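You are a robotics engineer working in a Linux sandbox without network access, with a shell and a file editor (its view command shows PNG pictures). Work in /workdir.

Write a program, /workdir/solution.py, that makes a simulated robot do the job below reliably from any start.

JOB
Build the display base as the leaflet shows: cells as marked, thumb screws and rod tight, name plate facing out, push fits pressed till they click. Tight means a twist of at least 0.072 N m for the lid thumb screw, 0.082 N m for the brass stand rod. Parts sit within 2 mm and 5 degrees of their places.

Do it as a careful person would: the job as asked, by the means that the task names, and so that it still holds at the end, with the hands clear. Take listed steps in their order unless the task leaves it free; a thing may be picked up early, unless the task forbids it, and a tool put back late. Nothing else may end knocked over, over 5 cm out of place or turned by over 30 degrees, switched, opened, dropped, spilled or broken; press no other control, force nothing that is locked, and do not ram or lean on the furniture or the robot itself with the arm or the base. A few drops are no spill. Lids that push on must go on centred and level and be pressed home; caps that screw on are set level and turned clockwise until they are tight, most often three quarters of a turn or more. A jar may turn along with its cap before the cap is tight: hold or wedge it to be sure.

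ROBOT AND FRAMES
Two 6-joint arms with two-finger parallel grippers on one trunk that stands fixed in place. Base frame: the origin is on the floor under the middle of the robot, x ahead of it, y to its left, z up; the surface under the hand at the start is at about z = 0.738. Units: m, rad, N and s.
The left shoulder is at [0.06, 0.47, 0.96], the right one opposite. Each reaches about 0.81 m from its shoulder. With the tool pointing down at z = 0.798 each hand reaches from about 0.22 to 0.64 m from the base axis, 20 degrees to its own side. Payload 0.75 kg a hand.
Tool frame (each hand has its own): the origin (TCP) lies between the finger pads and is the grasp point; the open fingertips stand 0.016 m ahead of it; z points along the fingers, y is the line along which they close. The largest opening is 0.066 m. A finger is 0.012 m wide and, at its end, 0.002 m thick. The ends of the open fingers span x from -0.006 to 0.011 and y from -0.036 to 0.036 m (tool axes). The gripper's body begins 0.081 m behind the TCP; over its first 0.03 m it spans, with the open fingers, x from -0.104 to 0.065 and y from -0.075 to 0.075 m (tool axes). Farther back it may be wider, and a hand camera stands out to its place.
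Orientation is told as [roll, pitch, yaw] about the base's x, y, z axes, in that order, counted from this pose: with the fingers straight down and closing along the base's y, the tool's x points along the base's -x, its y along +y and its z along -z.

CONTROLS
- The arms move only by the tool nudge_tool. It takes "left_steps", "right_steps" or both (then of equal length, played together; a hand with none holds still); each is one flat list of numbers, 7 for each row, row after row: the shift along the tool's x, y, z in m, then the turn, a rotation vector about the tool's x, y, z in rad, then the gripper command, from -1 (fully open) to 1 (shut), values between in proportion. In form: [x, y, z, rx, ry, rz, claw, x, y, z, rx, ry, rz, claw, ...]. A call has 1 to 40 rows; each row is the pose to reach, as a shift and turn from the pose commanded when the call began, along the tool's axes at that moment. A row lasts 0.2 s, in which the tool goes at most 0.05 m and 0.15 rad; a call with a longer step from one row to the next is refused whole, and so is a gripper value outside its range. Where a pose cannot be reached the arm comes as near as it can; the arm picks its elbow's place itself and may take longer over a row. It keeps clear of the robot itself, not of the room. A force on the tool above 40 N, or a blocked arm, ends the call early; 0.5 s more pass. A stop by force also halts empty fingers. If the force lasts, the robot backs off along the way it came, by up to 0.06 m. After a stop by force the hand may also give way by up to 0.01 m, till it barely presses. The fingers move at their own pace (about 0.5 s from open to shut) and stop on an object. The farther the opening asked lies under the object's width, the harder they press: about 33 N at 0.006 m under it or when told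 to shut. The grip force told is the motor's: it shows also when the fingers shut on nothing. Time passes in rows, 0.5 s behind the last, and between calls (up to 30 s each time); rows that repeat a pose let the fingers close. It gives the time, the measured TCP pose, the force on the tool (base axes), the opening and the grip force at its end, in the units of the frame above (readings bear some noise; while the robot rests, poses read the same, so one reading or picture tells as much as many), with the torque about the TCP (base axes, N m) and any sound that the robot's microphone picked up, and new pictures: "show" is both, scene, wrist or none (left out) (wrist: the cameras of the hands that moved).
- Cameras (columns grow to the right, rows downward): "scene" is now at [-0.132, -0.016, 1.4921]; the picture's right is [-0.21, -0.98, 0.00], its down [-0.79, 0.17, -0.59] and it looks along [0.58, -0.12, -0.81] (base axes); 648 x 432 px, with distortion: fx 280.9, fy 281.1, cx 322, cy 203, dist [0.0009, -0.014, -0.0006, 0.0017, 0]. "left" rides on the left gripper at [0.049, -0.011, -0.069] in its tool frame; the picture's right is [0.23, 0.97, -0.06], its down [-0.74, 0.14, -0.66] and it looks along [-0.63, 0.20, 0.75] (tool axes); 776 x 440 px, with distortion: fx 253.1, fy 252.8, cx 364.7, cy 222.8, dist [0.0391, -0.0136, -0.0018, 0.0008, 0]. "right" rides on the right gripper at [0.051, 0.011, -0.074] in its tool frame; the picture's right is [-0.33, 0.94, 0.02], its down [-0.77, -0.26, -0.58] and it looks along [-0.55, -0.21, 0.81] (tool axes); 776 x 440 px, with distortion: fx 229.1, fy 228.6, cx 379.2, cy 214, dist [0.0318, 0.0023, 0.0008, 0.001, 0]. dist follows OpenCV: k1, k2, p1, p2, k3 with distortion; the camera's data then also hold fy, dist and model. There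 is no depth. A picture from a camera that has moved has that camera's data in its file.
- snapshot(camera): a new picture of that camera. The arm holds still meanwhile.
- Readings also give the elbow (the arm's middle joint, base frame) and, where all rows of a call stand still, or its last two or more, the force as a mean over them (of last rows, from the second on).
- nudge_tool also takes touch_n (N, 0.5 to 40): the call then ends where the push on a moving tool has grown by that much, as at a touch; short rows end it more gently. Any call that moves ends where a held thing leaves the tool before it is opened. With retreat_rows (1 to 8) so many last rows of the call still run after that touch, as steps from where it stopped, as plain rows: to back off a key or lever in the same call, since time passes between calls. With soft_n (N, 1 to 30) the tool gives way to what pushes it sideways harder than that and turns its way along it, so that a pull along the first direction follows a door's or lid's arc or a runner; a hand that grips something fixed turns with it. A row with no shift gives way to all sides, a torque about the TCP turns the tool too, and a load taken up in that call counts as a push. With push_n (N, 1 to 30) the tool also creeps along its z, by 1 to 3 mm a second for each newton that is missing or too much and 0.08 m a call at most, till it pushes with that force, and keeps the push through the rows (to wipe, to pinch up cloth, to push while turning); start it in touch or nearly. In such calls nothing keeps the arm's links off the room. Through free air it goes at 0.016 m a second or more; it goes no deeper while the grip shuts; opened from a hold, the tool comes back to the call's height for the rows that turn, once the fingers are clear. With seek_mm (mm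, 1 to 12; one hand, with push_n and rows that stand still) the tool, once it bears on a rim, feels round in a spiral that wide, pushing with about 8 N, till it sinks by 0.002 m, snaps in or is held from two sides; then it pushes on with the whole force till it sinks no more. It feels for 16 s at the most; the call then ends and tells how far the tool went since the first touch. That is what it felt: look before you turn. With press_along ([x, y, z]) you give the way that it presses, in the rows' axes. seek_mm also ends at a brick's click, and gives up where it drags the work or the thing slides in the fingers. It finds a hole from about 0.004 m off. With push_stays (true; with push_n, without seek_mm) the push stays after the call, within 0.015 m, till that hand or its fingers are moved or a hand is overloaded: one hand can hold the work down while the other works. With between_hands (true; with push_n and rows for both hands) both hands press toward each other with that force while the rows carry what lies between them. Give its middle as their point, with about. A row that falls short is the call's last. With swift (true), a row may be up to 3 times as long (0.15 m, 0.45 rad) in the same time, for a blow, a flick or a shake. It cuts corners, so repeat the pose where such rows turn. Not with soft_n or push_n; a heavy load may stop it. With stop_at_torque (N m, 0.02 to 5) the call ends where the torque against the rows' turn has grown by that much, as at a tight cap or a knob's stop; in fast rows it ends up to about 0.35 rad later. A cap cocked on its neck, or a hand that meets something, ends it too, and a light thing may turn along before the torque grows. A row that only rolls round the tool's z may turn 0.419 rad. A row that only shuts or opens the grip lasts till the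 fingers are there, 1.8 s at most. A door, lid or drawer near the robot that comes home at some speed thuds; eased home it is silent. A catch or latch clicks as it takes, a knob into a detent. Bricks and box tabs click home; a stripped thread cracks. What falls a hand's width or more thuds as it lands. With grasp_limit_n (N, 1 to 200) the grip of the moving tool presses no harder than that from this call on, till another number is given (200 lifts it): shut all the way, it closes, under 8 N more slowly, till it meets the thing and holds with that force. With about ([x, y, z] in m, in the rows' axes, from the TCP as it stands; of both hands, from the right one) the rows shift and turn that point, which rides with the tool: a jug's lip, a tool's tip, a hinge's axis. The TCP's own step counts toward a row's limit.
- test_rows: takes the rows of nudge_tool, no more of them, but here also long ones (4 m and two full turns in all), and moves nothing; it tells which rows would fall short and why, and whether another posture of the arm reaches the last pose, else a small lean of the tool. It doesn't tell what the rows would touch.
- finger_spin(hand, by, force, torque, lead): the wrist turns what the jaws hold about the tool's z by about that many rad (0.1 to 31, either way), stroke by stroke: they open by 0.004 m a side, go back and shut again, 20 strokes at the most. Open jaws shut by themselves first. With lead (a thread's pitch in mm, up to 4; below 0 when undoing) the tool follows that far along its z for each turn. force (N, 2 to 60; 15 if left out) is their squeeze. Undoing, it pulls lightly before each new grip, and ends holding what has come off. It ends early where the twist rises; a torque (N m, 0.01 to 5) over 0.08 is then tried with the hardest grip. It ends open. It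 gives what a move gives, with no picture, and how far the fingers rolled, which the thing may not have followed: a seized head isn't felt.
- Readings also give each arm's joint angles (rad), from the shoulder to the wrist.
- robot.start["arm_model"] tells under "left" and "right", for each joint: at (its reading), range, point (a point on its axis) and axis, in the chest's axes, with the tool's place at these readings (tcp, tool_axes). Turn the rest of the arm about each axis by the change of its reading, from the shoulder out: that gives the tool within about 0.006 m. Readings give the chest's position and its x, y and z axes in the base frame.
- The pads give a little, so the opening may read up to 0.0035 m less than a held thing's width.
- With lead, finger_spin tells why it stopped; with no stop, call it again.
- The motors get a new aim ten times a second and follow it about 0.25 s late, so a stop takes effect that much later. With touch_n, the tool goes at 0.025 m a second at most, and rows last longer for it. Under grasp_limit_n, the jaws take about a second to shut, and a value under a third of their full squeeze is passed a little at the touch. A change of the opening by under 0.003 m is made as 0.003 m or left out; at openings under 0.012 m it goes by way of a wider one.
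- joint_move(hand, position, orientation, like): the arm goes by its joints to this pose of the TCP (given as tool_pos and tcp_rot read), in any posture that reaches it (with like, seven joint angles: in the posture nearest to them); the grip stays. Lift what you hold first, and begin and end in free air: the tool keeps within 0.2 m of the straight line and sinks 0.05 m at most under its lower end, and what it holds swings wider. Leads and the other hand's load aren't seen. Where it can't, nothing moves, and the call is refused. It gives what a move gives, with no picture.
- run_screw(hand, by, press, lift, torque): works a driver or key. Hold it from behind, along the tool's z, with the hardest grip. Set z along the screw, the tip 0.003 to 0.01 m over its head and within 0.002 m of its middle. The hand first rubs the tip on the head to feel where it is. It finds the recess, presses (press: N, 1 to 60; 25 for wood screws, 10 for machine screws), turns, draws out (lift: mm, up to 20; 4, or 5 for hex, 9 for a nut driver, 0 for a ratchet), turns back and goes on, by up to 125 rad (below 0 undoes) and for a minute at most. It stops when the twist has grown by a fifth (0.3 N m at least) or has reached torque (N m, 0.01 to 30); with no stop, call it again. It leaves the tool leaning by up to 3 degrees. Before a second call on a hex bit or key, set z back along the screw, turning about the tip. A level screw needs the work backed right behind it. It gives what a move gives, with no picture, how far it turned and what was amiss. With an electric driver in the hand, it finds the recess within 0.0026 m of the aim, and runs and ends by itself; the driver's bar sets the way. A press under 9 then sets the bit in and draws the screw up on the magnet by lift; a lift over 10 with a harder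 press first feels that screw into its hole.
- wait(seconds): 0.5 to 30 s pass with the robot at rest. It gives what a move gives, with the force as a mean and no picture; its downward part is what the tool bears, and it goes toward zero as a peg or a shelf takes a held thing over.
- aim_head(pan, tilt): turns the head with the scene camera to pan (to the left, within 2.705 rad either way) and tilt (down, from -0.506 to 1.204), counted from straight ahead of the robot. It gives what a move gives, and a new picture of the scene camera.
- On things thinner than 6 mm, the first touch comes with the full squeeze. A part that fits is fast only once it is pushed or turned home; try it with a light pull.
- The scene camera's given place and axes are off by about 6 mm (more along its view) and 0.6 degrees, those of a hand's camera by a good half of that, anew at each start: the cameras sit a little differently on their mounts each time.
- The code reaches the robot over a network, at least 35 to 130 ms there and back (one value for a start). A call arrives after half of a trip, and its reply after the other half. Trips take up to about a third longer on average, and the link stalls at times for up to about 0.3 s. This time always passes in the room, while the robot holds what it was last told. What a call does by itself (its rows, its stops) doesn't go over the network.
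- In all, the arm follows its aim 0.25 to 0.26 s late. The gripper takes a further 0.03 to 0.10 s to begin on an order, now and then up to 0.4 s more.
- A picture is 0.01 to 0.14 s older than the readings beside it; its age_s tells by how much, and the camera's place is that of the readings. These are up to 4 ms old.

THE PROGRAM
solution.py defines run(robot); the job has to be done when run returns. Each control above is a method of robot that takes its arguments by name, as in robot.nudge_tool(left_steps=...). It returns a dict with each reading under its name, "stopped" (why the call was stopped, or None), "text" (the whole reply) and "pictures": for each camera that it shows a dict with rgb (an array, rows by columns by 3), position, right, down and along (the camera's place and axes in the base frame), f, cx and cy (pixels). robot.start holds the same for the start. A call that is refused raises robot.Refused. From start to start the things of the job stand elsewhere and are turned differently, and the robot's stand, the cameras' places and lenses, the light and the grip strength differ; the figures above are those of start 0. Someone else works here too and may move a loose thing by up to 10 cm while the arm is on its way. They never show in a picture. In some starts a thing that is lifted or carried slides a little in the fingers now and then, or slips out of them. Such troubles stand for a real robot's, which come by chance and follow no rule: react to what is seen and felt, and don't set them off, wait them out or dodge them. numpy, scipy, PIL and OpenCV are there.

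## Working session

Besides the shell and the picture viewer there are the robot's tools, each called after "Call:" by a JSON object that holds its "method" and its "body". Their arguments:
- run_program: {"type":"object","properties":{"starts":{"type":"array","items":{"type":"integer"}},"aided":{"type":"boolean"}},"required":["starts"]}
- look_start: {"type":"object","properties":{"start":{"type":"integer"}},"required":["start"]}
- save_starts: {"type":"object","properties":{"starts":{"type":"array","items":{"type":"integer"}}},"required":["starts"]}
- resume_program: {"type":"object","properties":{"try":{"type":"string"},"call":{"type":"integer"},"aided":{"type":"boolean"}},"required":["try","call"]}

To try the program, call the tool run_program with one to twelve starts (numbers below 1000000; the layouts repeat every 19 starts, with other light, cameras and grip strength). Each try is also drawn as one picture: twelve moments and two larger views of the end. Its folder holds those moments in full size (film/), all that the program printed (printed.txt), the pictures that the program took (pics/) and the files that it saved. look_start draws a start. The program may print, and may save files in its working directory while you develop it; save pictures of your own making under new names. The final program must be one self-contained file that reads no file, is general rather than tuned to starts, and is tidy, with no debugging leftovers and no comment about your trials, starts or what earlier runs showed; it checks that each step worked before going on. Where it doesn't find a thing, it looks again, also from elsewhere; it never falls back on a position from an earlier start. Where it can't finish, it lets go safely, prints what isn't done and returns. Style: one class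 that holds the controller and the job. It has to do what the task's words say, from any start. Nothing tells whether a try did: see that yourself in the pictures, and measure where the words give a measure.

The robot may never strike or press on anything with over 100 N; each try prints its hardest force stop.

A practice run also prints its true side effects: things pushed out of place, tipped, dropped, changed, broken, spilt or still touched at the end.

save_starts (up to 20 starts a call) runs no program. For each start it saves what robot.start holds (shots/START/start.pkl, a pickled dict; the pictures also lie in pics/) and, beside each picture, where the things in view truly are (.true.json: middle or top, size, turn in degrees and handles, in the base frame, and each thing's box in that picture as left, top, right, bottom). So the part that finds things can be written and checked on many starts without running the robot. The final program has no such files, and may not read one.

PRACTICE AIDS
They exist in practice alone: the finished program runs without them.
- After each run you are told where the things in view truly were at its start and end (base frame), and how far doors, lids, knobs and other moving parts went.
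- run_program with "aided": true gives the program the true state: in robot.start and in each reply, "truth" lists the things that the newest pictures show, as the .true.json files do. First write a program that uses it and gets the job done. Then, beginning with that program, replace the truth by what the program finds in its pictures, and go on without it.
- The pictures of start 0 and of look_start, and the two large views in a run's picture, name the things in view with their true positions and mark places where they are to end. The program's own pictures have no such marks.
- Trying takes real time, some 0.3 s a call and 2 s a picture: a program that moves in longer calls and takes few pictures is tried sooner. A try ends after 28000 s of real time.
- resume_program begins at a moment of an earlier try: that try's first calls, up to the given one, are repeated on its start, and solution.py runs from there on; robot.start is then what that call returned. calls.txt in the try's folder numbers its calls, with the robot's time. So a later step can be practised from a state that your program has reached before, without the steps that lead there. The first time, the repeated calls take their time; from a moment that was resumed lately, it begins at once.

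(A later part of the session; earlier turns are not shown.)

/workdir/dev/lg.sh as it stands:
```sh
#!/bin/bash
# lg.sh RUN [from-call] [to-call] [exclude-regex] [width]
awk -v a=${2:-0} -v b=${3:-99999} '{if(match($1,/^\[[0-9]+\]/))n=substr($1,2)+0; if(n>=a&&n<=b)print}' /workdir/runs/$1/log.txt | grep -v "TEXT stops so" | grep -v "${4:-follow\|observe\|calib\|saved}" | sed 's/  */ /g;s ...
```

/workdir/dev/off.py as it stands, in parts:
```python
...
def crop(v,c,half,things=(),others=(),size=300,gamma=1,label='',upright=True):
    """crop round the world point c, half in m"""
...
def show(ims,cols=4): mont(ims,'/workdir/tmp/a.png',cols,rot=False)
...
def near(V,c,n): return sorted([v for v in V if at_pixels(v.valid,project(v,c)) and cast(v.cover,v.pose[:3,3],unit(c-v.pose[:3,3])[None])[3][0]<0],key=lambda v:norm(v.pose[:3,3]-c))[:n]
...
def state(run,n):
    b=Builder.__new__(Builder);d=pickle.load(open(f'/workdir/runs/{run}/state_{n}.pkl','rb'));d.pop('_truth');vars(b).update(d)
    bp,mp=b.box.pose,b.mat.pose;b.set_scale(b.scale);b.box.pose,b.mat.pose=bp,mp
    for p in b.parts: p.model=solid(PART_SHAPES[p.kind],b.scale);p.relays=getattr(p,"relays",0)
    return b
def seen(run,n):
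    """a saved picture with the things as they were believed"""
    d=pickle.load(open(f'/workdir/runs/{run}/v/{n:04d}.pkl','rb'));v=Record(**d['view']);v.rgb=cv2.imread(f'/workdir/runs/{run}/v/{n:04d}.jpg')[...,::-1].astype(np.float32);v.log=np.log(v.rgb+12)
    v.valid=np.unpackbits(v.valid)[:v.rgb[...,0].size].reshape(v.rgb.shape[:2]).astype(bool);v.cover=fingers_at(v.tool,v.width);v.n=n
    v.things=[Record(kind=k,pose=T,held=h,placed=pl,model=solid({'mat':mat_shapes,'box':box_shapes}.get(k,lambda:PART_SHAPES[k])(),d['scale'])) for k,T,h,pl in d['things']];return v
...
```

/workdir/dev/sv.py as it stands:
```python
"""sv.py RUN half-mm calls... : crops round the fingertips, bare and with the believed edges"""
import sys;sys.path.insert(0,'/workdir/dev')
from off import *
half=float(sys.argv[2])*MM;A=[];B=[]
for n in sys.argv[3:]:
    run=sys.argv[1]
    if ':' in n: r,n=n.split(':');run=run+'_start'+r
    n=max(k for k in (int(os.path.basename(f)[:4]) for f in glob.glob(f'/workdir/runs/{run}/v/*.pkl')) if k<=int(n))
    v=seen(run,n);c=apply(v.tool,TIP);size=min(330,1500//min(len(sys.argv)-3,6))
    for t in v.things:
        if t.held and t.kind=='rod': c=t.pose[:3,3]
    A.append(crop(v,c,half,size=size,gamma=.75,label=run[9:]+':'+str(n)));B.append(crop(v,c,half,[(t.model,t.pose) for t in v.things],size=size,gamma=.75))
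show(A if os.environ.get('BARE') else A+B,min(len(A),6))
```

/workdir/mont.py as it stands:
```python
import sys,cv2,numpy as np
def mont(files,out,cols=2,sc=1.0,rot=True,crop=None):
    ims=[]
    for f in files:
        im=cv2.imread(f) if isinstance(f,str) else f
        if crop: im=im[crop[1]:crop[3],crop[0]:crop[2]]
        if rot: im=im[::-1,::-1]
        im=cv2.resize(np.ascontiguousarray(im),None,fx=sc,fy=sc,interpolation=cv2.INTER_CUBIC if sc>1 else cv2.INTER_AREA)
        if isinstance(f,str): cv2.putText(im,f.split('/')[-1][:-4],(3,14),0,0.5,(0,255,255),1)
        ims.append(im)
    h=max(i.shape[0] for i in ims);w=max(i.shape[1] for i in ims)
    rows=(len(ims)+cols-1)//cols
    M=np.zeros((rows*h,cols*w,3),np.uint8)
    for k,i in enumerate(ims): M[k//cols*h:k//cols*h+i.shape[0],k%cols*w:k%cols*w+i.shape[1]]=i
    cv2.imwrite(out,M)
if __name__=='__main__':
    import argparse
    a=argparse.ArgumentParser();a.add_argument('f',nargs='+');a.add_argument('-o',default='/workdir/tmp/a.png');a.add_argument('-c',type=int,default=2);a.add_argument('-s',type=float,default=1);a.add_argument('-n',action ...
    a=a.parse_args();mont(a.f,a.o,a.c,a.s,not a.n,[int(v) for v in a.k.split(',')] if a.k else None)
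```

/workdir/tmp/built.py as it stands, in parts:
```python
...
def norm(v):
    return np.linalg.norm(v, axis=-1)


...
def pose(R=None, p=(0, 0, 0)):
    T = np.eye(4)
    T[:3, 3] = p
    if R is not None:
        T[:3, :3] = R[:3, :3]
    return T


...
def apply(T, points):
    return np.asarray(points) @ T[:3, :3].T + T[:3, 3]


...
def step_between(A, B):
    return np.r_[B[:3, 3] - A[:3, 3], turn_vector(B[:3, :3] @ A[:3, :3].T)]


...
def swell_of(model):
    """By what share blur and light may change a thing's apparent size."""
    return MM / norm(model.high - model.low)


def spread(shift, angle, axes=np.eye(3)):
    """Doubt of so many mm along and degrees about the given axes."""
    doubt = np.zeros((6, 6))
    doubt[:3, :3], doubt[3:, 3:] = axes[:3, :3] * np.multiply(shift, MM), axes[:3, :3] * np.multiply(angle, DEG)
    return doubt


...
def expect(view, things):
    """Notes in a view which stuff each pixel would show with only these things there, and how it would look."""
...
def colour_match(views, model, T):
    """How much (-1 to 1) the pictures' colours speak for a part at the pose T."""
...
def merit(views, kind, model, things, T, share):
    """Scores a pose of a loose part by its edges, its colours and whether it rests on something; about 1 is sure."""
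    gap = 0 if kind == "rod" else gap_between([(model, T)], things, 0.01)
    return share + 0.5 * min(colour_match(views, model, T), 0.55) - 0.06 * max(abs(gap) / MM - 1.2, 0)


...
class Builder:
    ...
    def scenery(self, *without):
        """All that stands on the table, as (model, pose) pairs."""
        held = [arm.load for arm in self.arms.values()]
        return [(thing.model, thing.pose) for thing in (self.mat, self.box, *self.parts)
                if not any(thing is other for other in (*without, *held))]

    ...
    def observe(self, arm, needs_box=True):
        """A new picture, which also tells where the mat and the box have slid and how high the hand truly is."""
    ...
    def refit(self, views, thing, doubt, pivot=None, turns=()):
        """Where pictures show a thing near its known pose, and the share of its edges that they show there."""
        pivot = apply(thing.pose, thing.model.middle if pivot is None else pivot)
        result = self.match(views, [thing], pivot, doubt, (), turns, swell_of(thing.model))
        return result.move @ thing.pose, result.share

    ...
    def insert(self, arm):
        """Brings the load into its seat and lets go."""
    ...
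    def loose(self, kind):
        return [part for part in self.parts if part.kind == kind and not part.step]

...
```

```bash
cd /workdir && export OMP_NUM_THREADS=1 OPENBLAS_NUM_THREADS=1; python dev/sv.py 036 45 25:512 25:516 25:520 25:526 21:650 21:654; bash dev/lg.sh 036_start25 515 545 "saved\|observe\|>> press\|TEXT\|LETT" 125 | head -30; bash dev/lg.sh 036_start21 667 715 "follow\|saved\|observe\|>> press\|TEXT\|held\|fit" 125
```

```text
[515] follow r 26 to [227.9 -118.8 71.4] miss [-1 1.2 0.3 -0.1 -0.1 0.1] F [-4.2 -0.8 -0.2]
[516] fit plate 0.95 72 [-4.1 11.4 0.1 -0.7 -2 -8.1] crop 110
[516] MOVED plate [-4.1 11.4 0.1 -0.7 -2 -8.1]
[517] follow r 7 to [223.6 -109.7 43.8] miss [-0.8 -0.6 -0.6 -0.1 0 0] F [-3 -1.4 1.8]
[518] follow r 5 to [224.7 -110.3 25.8] miss [0.3 -1.2 -0.6 -0.6 0 0.1] F [-0.5 0 2.6]
[519] follow r 1 to [224.6 -109.4 25.7] miss [0.2 -0.4 -0.2 0 -0.1 0] F [-1.9 -0.5 -1.2]
[520] fit plate 0.85 173 [-1.8 -0.4 1.1 0.1 1.1 0.3] crop 111
[521] grip 0.0 -> 0.0 25.9
[521] SETBACK the fingers missed the plate pick<fetch<place<build
[523] grip 6.0 -> 5.9 0.0
[524] follow r 7 to [223.3 -107.4 65.8] miss [-0.7 1.3 0 -0.1 0.1 0.5] F [0.4 -0.4 -4]
[525] follow r 13 to [242.8 -95.4 139.2] miss [0 1.8 0.6 -0.1 -0.1 0.1] F [-2.1 0.8 0.7]
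[527] follow r 18 to [236.7 -121.5 145.2] miss [-0.1 1 -0.2 -0.4 0.1 0.1] F [3.7 -0.4 -1.6]
[529] follow r 34 to [208 -98.2 141.1] miss [-0.8 1.3 0.3 0.1 -0.1 0.1] F [-4 -0.9 -0.5]
[530] SEARCH 3 [('plate', 227, -133, 1)]
[530] ===== 11 plate t 2860 sim 1164
[531] follow r 15 to [240.4 -127 73.3] miss [0 -0.4 -0.2 -0.2 -0.2 0.1] F [-1.3 0.9 2.5]
[532] fit plate 0.96 72 [0 -0.4 0 0 0 -0.1] crop 112
[532] PLATE text faces [0 0 1] up [0.1 -1 0]
[532] PICK plate right cost 7.14 False [0 0 14.8] -2.5 tilt [-1, 0] at [225.5 -121.7 1.3]
[533] follow r 8 to [227.7 -133.3 64.9] miss [0.9 -0.4 0.1 -0.4 -0.1 0.1] F [3.8 0.2 -2.2]
[534] fit plate 0.90 77 [0 -0.1 0 -0.1 -0.2 -0.1] crop 113
[535] follow r 6 to [227 -134 38.1] miss [0.1 -1.1 0.2 -0.3 0 0.2] F [0.9 0.3 2.3]
[536] follow r 1 to [226.7 -132.8 38.3] miss [-0.3 0.1 0.2 0.1 0 -0.1] F [2.3 -0.2 -0.9]
[537] follow r 5 to [227.9 -133.4 20.5] miss [0.9 -0.5 0.7 -0.1 0 0.5] F [1.3 0.2 2.8]
[538] follow r 1 to [226.5 -133.5 20.4] miss [-0.5 -0.6 -0.1 -0.1 -0.1 -0.4] F [-1.1 -0.3 -0.8]
[539] fit plate 0.87 218 [-0.5 0.2 0.6 -3.1 -1.9 -0.4] crop 114
[540] follow r 3 to [226.8 -131.5 16.8] miss [-0.1 1.4 0.5 0 -0.1 0] F [-4 -0.6 5.2]
[541] grip 0.0 -> 56.2 33.2
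[542] follow r 7 to [224.3 -129.9 62.1] miss [-1.3 0.8 0.4 0 0.2 -0.3] F [0 -0.8 -6.3]
[667] LETTERS 1.0 0.003 0.003
[669] LETTERS -1.0 0.153 0.001
[669] PLATE text faces [-1 0 0] up [0 0 -1]
[669] PICK plate left cost 9.05 False [0 0 15.1] -4.5 tilt [-51, 38] at [-59.2 -119.7 21.9]
[678] grip 0.0 -> 0.0 25.6
[678] SETBACK the fingers missed the plate pick<fetch<place<build
[680] grip 6.0 -> 5.9 0.0
[687] SEARCH 3 [('plate', -56, -148, 9)]
[687] ===== 11 plate t 3282 sim 1530
[689] LETTERS 1.0 0.000 0.000
[691] LETTERS -1.0 0.165 0.001
[691] PLATE text faces [-1 0 0] up [0 0 -1]
[691] PICK plate left cost 9.16 False [0 0 15.1] -4.5 tilt [45, -45] at [-55.9 -148.8 20.7]
[693] REPLAN
[693] PICK plate left cost 9.22 False [0 0 15.1] -4.5 tilt [-49, 45] at [-58.7 -148.3 20.5]
[700] grip 0.0 -> 57.0 32.8
[708] grip 66.4 -> 65.8 0.1
[711] LETTERS -1.0 0.000 0.194
[711] PLATE text faces [0 0.1 1] up [1 0 0]
[711] PICK plate right cost 4.73 True [0 0 15.1] -4.5 tilt [-31, 60] at [-66.9 -116.9 1.7]
```

View /workdir/tmp/a.png

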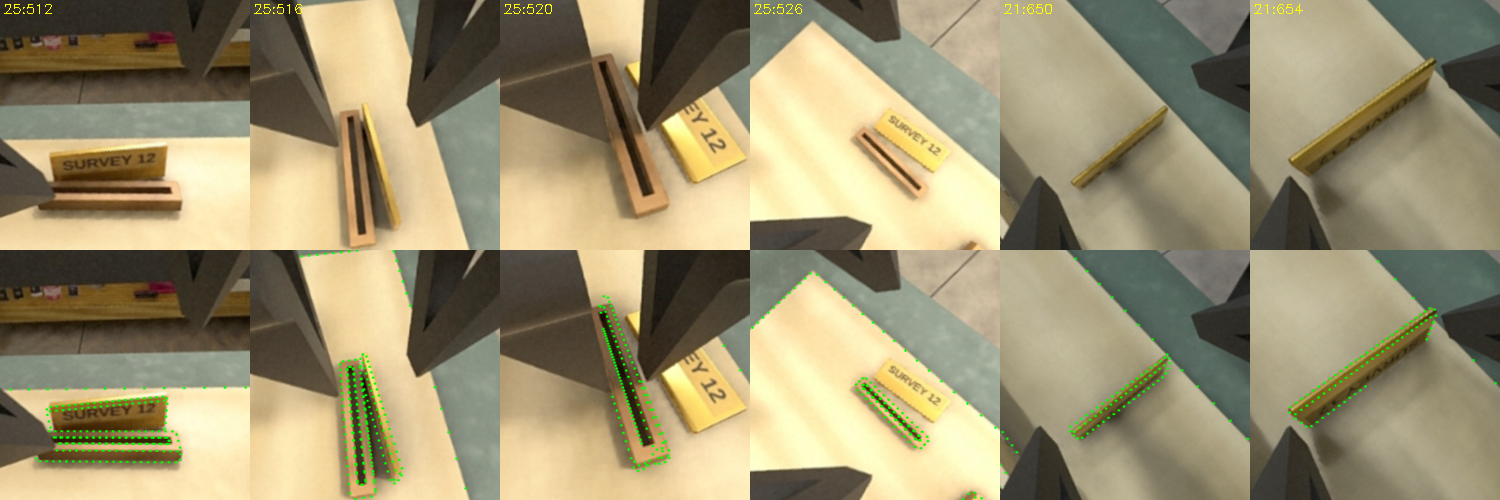

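```bash
cd /workdir && export OMP_NUM_THREADS=1 OPENBLAS_NUM_THREADS=1; ls runs/036_start21/pics | head -5; cat > tmp/w4.py <<'E'
import sys;sys.path.insert(0,'/workdir/dev')
from off import *
b=state('036_start25',510);v=seen('036_start25',516);v.arm=b.arms[v.arm]
for t,u in zip((b.mat,b.box,*b.parts),v.things): t.pose=u.pose
b.look=lambda a:v;b.observe(v.arm)
part=b.loose('plate')[0];things=b.scenery(part);expect(v,things);middle=apply(part.pose,part.model.middle);doubt=spread((4,4,.7),(2,2,8))
for k in (.15,.3,.5,1):
    r=fit([v],[(part.model,part.pose)],things,middle,k*doubt,3,k>.3,swell_of(part.model));T=r.move@part.pose
    print(k,r.share,r.count,r.closeness,colour_match([v],part.model,T),merit([v],'plate',part.model,things,T,r.share),step_between(part.pose,T)*U)
T,s=b.refit([v],part,doubt);print(s,colour_match([v],part.model,T),merit([v],'plate',part.model,things,T,s),step_between(part.pose,T)*U)
ims=[]
for f in sorted(glob.glob('runs/036_start21/v/*.pkl')):
    n=int(f[-8:-4])
    if n>555: break
    v=seen('036_start21',n);P=[t for t in v.things if t.kind=='plate']
    if not P: continue
    c=apply(P[0].pose,P[0].model.middle)
    if near([v],c,1) and norm(v.pose[:3,3]-c)<.2: ims.append(crop(v,c,.045,[(P[0].model,P[0].pose)],size=180,label=str(n)))
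show(ims[::max(1,len(ims)//16)][:16],8)
E
python tmp/w4.py; grep "PICK" runs/036_start21/log.txt | sed 's/  */ /g' | cut -c1-100 | sed -n 9,20p
```

```text
000_left.json
000_left.png
000_right.json
000_right.png
000_scene.json
0.15 0.7422255159768661 87 0.6745087948674704 0.34831676077842044 0.9163838963660764 [ 0.11 -0.03  0.    0.02 -0.04 -1.27]
0.3 0.627906976744186 86 0.48134449046203054 0.26946514254086684 0.7626395480146195 [ 0.2   0.39  0.    0.1  -0.12  0.09]
0.5 0.6536845803701512 74 0.4844145154999081 -0.4501326176091458 0.42653298096280395 [ 0.6   4.29 -0.01  0.21  0.32 -5.38]
1 0.6190476190476191 42 0.4662194969651773 -0.4184168038423365 0.3994563617384036 [  0.33   4.94   0.03  -0.52  -0.15 -10.94]
0.6 -0.4405181833384423 0.36917700702861694 [  0.39   4.97   0.03  -0.58  -0.16 -11.4 ]
[270] PICK screw right cost 2.08 False [ 0. 0. 18.8] 5.0 tilt [-6, 12] at [ 168.1 -145. 7.6]
[286] PICK screw right cost 1.28 True [ 0. 0. 18.8] 3.5 tilt [40, -30] at [ -72.4 -117.7 4.2]
[312] PICK screw right cost 2.15 False [ 0. 0. 18.8] 5.0 tilt [-7, 12] at [200.2 -35.8 7.4]
[314] PICK screw right cost 2.16 False [ 0. 0. 16.] 3.0 tilt [-6, 12] at [185.1 -45.7 7.6]
[331] PICK screw right cost 1.24 True [ 0. 0. 18.8] 3.5 tilt [40, -30] at [ -68.4 -120.6 2.5]
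[438] PICK lamp right cost 0.25 True [0. 0. 9.4] 6.0 tilt [-14, -15] at [186.7 -81.5 -0.1]
[479] PICK lamp right cost 0.0 True [0. 0. 9.4] 6.0 tilt [0, 0] at [347.1 -17.8 0.4]
[523] PICK cap left cost 0.86 True [0. 0. 7.5] 3.0 tilt [-30, -30] at [-349.6 -11.3 0.3]
[565] PICK plate right cost 8.14 False [ 0. 0. 15.1] -2.5 tilt [0, 0] at [ 242.7 -140.1 1.1]
[585] PICK plate right cost 6.03 False [ 0. 0. 15.1] -4.5 tilt [-45, 45] at [ -61.2 -111.1 1.3]
[607] PICK plate right cost 11.98 False [ 0. 0. 15.1] -2.5 tilt [-1, 0] at [ -80.4 -117.3 -0. ]
[626] PICK plate right cost 7.71 False [ 0. 0. 15.1] -4.5 tilt [-45, 45] at [ -66. -109.2 2.2]
```

View /workdir/tmp/a.png

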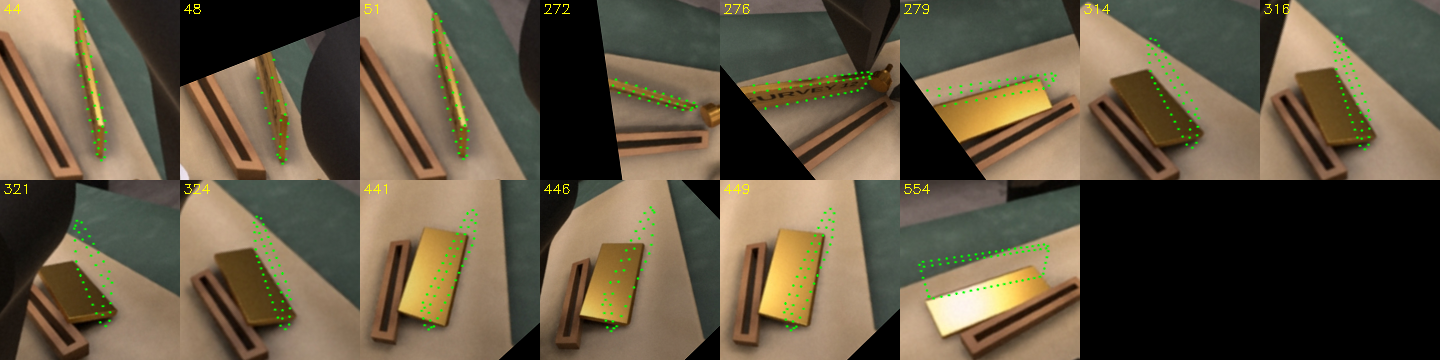

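```bash
cd /workdir && wc -l src/*.py && cat src/m_motion.py
```

```text
   154 src/a_geom.py
   168 src/b_solid.py
   190 src/c_models.py
   182 src/d_vision.py
   211 src/e_find.py
   248 src/m_motion.py
   255 src/n_look.py
   127 src/o_plan.py
   119 src/p_handle.py
   190 src/q_seat.py
    75 src/r_screw.py
   153 src/s_job.py
  2072 total
# ---------------------------------------------------------------- the controller

DROOP = np.array([0, 2.6, 2.3, 12, 5, 0]) / 1000
FRICTION = np.array([2.7, 3.4, 7, 2.5, 2.6, 3.6]) / 1000
LOAD_FRICTION = np.array([0, 1.45, 0, 2.7, 3.6, 0]) / 1000
OPENING = 0.066
STIFFNESS = np.array([130.0, 265, 227, 78, 44, 10])
PATIENCE = 8
TRUNK_EDGE = (0.18, 0.86)
PARK = {"left": (0.24, 0.55, 1.03), "right": (0.24, -0.62, 1.03)}
# What is learnt of an arm: its base (shift, turn), joint zeros, sag, camera mount (shift, turn) and the kit's scale.
ERROR_SIZES = np.r_[[12 * MM] * 3, 0.1 * DEG, 0.1 * DEG, 0.8 * DEG, np.array([1.5, 0.7, 0.7, 3, 2, 3]) * DEG,
                    0, 0.0005, 0.0015, 0.005, 0.005, 0, [5 * MM] * 3, [0.5 * DEG] * 3, 0.015]


class Setback(Exception):
    """A step did not work out."""


class Builder:
    """The controller and the job. All poses are in the frame of the kit unless they are named as read."""

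    def __init__(self, robot):
        self.robot = robot
        self.arms = {hand: Record(hand=hand, claw=-1.0, load=None, errors=np.zeros(len(ERROR_SIZES)),
                                  sizes=ERROR_SIZES.copy(), sightings=[], doubt=np.diag(ERROR_SIZES),
                                  fix=np.eye(4), trim=np.zeros((3, 6)), parked=False, astray=False) for hand in HANDS}
        self.steps, self.parts, self.furniture, self.in_work = copy.deepcopy(STEPS), [], [], None
        self.random = np.random.default_rng(0)
        self.take(robot.start)

    # ------------------------------------------------------------ readings

    def take(self, reply):
        for arm in self.arms.values():
            arm.read = read_pose(reply, arm.hand)
            arm.q = joints_for(arm.hand, arm.read)
            arm.width = reply[arm.hand + "_width"]
            arm.wrench = np.r_[reply[arm.hand + "_wrist_force"], reply[arm.hand + "_moment"]]
        return self.listen(reply)

    def listen(self, reply):
        """Notes which push fit has clicked home or come off again: that of the part in work, or else the one next to it."""
        work, heard = self.in_work, " ".join(re.findall(r"^heard.*", reply.get("text", ""), re.MULTILINE))
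        for sound in re.findall("snap|click|pop", heard):
            parts = [part for part in self.parts
                     if part.kind in PRESSES and (part.step or part is work) and part.fast == (sound == "pop")]
            gaps = [-1 if part is work else gap_between([(work.model, work.pose)], [(part.model, part.pose)], 1) for part in parts]
            if parts:
                parts[np.argmin(gaps)].fast = sound != "pop"
        return reply

    def base(self, errors):
        """The robot's base frame, as seen from the kit."""
        return stepped(np.eye(4), errors[:6]) @ inv(self.kit)

    def tool(self, arm, q=None, errors=None):
        """Where the tool truly is when the joints read q."""
        q, errors = arm.q if q is None else q, arm.errors if errors is None else errors
        return arm.fix @ self.base(errors) @ forward(arm.hand, q + errors[6:12] + errors[12:18] * weight_torques(q))

    def joints(self, arm, T):
        """The readings at which the tool truly is at T, or None where it can't get."""
        T = inv(arm.fix @ self.base(arm.errors)) @ T
        q = joints_for(arm.hand, T) - arm.errors[6:12]
        q = q - arm.errors[12:18] * weight_torques(q)
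        q[5] = wrap(q[5])
        if T[0, 3] < 0.42 and (apply(forward(arm.hand, q), HAND_BODY.frame[::7])[:, ::2] < TRUNK_EDGE).all(1).any():
            return None
        return q if (q > JOINT_LOW).all() and (q < JOINT_HIGH).all() else None

    def mount(self, arm, errors=None):
        """The hand camera's pose in the tool's frame."""
        return stepped(arm.mount, (arm.errors if errors is None else errors)[18:24])

    # ------------------------------------------------------------ moving

    def jump(self, arm, T):
        """Moves in free air to a pose as read; afterwards the commanded pose is known."""
        orientation = Rotation.from_matrix(T[:3, :3] @ POINTING_DOWN).as_euler("xyz")
        self.take(self.robot.joint_move(hand=arm.hand, position=T[:3, 3].tolist(), orientation=orientation.tolist()))
        arm.aim, arm.astray = joints_for(arm.hand, T), False

    def send(self, arm, aims, swift=False):
        """Commands joint angles one after the other, in as many rows and calls as it takes."""
        rows = [arm.aim]
        for aim in aims:
            step = step_between(forward(arm.hand, rows[-1]), forward(arm.hand, aim))
            count = int(max(norm(step[:3]) / 0.045, norm(step[3:]) / (0.42 if swift else 0.14))) + 1
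            rows += list(np.linspace(rows[-1], aim, count + 1)[1:])
        for first in range(1, len(rows), 40):
            back = inv(forward(arm.hand, arm.aim))
            steps = [np.r_[step_between(np.eye(4), back @ forward(arm.hand, row)), arm.claw] for row in rows[first:first + 40]]
            reply = self.take(self.robot.nudge_tool(**{arm.hand + "_steps": np.ravel(steps).tolist()}, swift=swift))
            arm.aim = rows[first:first + 40][-1]
            if reply["stopped"]:
                self.halted(self.arms.values(), f"the {arm.hand} arm was {reply['stopped']}")

    def halted(self, arms, reason):
        """After a move that was cut short the commanded poses are known only roughly."""
        for arm in arms:
            arm.aim, arm.astray = self.resting_aim(arm.q), True
        raise Setback(reason)

    def resting_aim(self, q, way=0):
        """The command that holds the joints at q, on the verge of moving in the given directions."""
        torques = weight_torques(q)
        return q - DROOP * torques + way * (FRICTION + LOAD_FRICTION * abs(torques))

    def follow(self, arm, path, free=True, swift=False):
        """Leads the joints along a path, the commands running ahead by the friction last felt in free air."""
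        start, aims, joints = arm.q, [], np.arange(6)
        arm.trim *= np.exp(-abs(path[-1] - start) / 0.05)
        for before, q in zip([start, *path], path):
            moving = (abs(path[-1] - start) > 0.0003) | (abs(q - before) > 0.0003)
            way = np.sign(q - before).astype(int) * moving
            aims.append(self.resting_aim(q, way) + arm.trim[way, joints])
        self.send(arm, aims + aims[-1:], swift)
        if free:
            miss = step_between(arm.read, forward(arm.hand, path[-1]))
            if norm(miss[:3]) > 0.012 or norm(miss[3:]) > 0.1:
                self.halted([arm], f"the {arm.hand} arm fell short")
            arm.trim[way, joints] += 0.7 * abs(way) * np.clip(path[-1] - arm.q, -0.008, 0.008)
            arm.trim[0] = arm.trim[way, joints]

    def bear(self, arm, path, forces, point=TIP, swift=False):
        """Leads the joints along a path while a point of the tool bears on the work with the given forces (N)."""
        if any(q is None for q in path):
            raise Setback(f"the {arm.hand} arm can't reach that far")
        aims, ways = [], np.sign(np.diff(path, axis=0, prepend=path[:1])) * (np.ptp(path, axis=0) > 0.001)
        for way, q, force in zip(ways, path, np.array(forces) @ self.base(arm.errors)[:3, :3]):
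            T, jacobian = arm_frames(arm.hand, q + arm.errors[6:12])
            torques = np.r_[force, np.cross(T[:3, :3] @ point, force)] @ jacobian
            aims.append(self.resting_aim(q, way) + arm.trim[0] + torques / STIFFNESS)
        self.send(arm, aims + aims[-1:], swift)

    def press(self, arm, forces):
        """Leans straight down on what the hand touches, with one force after the other (N)."""
        self.bear(arm, [arm.q] * len(forces), -np.outer(forces, UP))

    def eased(self, arm, corners, speed=0.04):
        """Rows along a line of joint angles, starting and ending gently; speed is in m a row."""
        corners = np.array(corners)
        lengths = [max(norm(step[:3]), 0.3 * norm(step[3:]), 1e-6)
                   for step in (arm_frames(arm.hand, (a + b) / 2)[1] @ (b - a) for a, b in zip(corners, corners[1:]))]
        marks = np.r_[0, np.cumsum(lengths)]
        left, rows = 0.0, []
        while left < marks[-1]:
            rows.append([np.interp(marks[-1] - left, marks, joint) for joint in corners.T])
            left += min(speed, 0.0015 + 0.7 * left, 0.004 + 0.5 * (marks[-1] - left))
        return list(np.array(rows[::-1]))

    def line(self, arm, A, B):
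        """Joint angles along the straight way from one pose of the tool to another, or None."""
        step = step_between(A, B)
        count = int(max(norm(step[:3]) / 0.01, norm(step[3:]) / 0.1)) + 1
        path = [self.joints(arm, stepped(A, step * k / count)) for k in range(1, count + 1)]
        if any(q is None for q in path) or abs(np.diff(path, axis=0)).max(initial=0) > 1:
            return None
        return path

    def slide(self, arm, T, speed=0.02, **options):
        """Moves the tool straight to a pose nearby."""
        path = self.line(arm, self.tool(arm), T)
        if path is None or abs(path[0] - arm.q).max() > 1:
            raise Setback(f"the {arm.hand} arm can't reach that far")
        self.follow(arm, self.eased(arm, [arm.q, *path], speed), **options)

    def settle(self, arm, T, point, tolerance, tries):
        """Brings a point of the tool over its place at T; small misses are left to the wrist, which sticks least."""
        lever = pose(p=point)
        for _ in range(tries):
            now = self.tool(arm) @ lever
            miss = step_between(now, T @ lever)
            if norm(miss[:3]) > 2.5 * MM or norm(miss[3:]) > 1.2 * DEG:
                self.slide(arm, T)
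            elif norm(miss[:2]) > tolerance:
                slopes = np.array([step_between(now, self.tool(arm, arm.q + 0.001 * joint) @ lever) for joint in np.eye(6)[3:]])
                weights = np.array([1, 1, 0.1, 0.02, 0.02, 0.04])
                change = 0.001 * np.linalg.lstsq((slopes * weights).T, miss * weights, rcond=None)[0]
                self.follow(arm, [arm.q + np.r_[0, 0, 0, change]])
            else:
                return

    # ------------------------------------------------------------ keeping clear

    def scenery(self, *without):
        """All that stands on the table, as (model, pose) pairs."""
        held = [arm.load for arm in self.arms.values()]
        return [(thing.model, thing.pose) for thing in (self.mat, self.box, *self.parts)
                if not any(thing is other for other in (*without, *held))]

    def clearance(self, arm, T, limit):
        """How near the hand and its load come to anything, with the tool at T."""
        movers = hand_at(T, arm.width)
        if arm.load:
            movers.append((arm.load.model, T @ arm.load.in_hand))
        return gap_between(movers, self.scenery() + self.furniture, limit)

    def raised(self, arm, T, height):
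        """Joint angles along a way from T up to a height, drawn in toward the shoulder where the arm is too short."""
        rise = max(height - T[2, 3], 0)
        inward = unit((apply(self.base(arm.errors), SHOULDER[arm.hand]) - T[:3, 3]) * (1, 1, 0))
        for pull in (0, 0.2, 0.5, -0.4):
            path = self.line(arm, T, shifted(T, rise * (UP + pull * inward))) if rise else []
            if path is not None:
                return path
        return None

    def travel(self, arm, T):
        """Takes the tool to a pose in free air, over whatever stands between."""
        if arm.astray and self.clearance(arm, self.tool(arm), 0.02) > 0.015:
            self.jump(arm, forward(arm.hand, self.resting_aim(arm.q)))
        if norm(self.tool(arm)[:3, 3] - T[:3, 3]) > 0.1:
            arm.fix = np.eye(4)
        goal, here = self.joints(arm, T), self.tool(arm)
        if goal is None:
            raise Setback(f"the {arm.hand} arm can't reach that far")
        enough = min(self.clearance(arm, end, 0.025) for end in (here, T)) - 2 * MM
        routes = []
        for height in (0, 0.09, 0.13, 0.17, 0.22, 0.27, 0.33):
            up, down = self.raised(arm, here, height), self.raised(arm, T, height)
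            if up is None or down is None:
                continue
            up, down = [arm.q, *up], [*down[::-1], goal]
            across = np.linspace(up[-1], down[0], int(abs((up[-1] - down[0]) * (3, 3, 3, 1.5, 1.5, 0.7)).max() / 0.1) + 3)
            gap = min(self.clearance(arm, self.tool(arm, q), 0.025) for q in [*up[::2], *across, *down[::2]])
            routes.append((gap, [*up, *across[1:-1], *down]))
            if gap >= enough:
                break
        gap, route = max(routes, key=lambda route: route[0], default=(-1, None))
        if gap < min(enough, 6 * MM):
            raise Setback(f"the {arm.hand} arm finds no free way")
        arm.parked = False
        self.follow(arm, self.eased(arm, route))

    def park(self, arm):
        if not arm.parked:
            self.travel(arm, inv(self.kit) @ pose(POINTING_DOWN, PARK[arm.hand]))
            arm.parked = True

    def call_up(self, arm):
        """Gives the table to one arm."""
        for other in self.arms.values():
            if other is not arm:
                self.park(other)
        return arm
```

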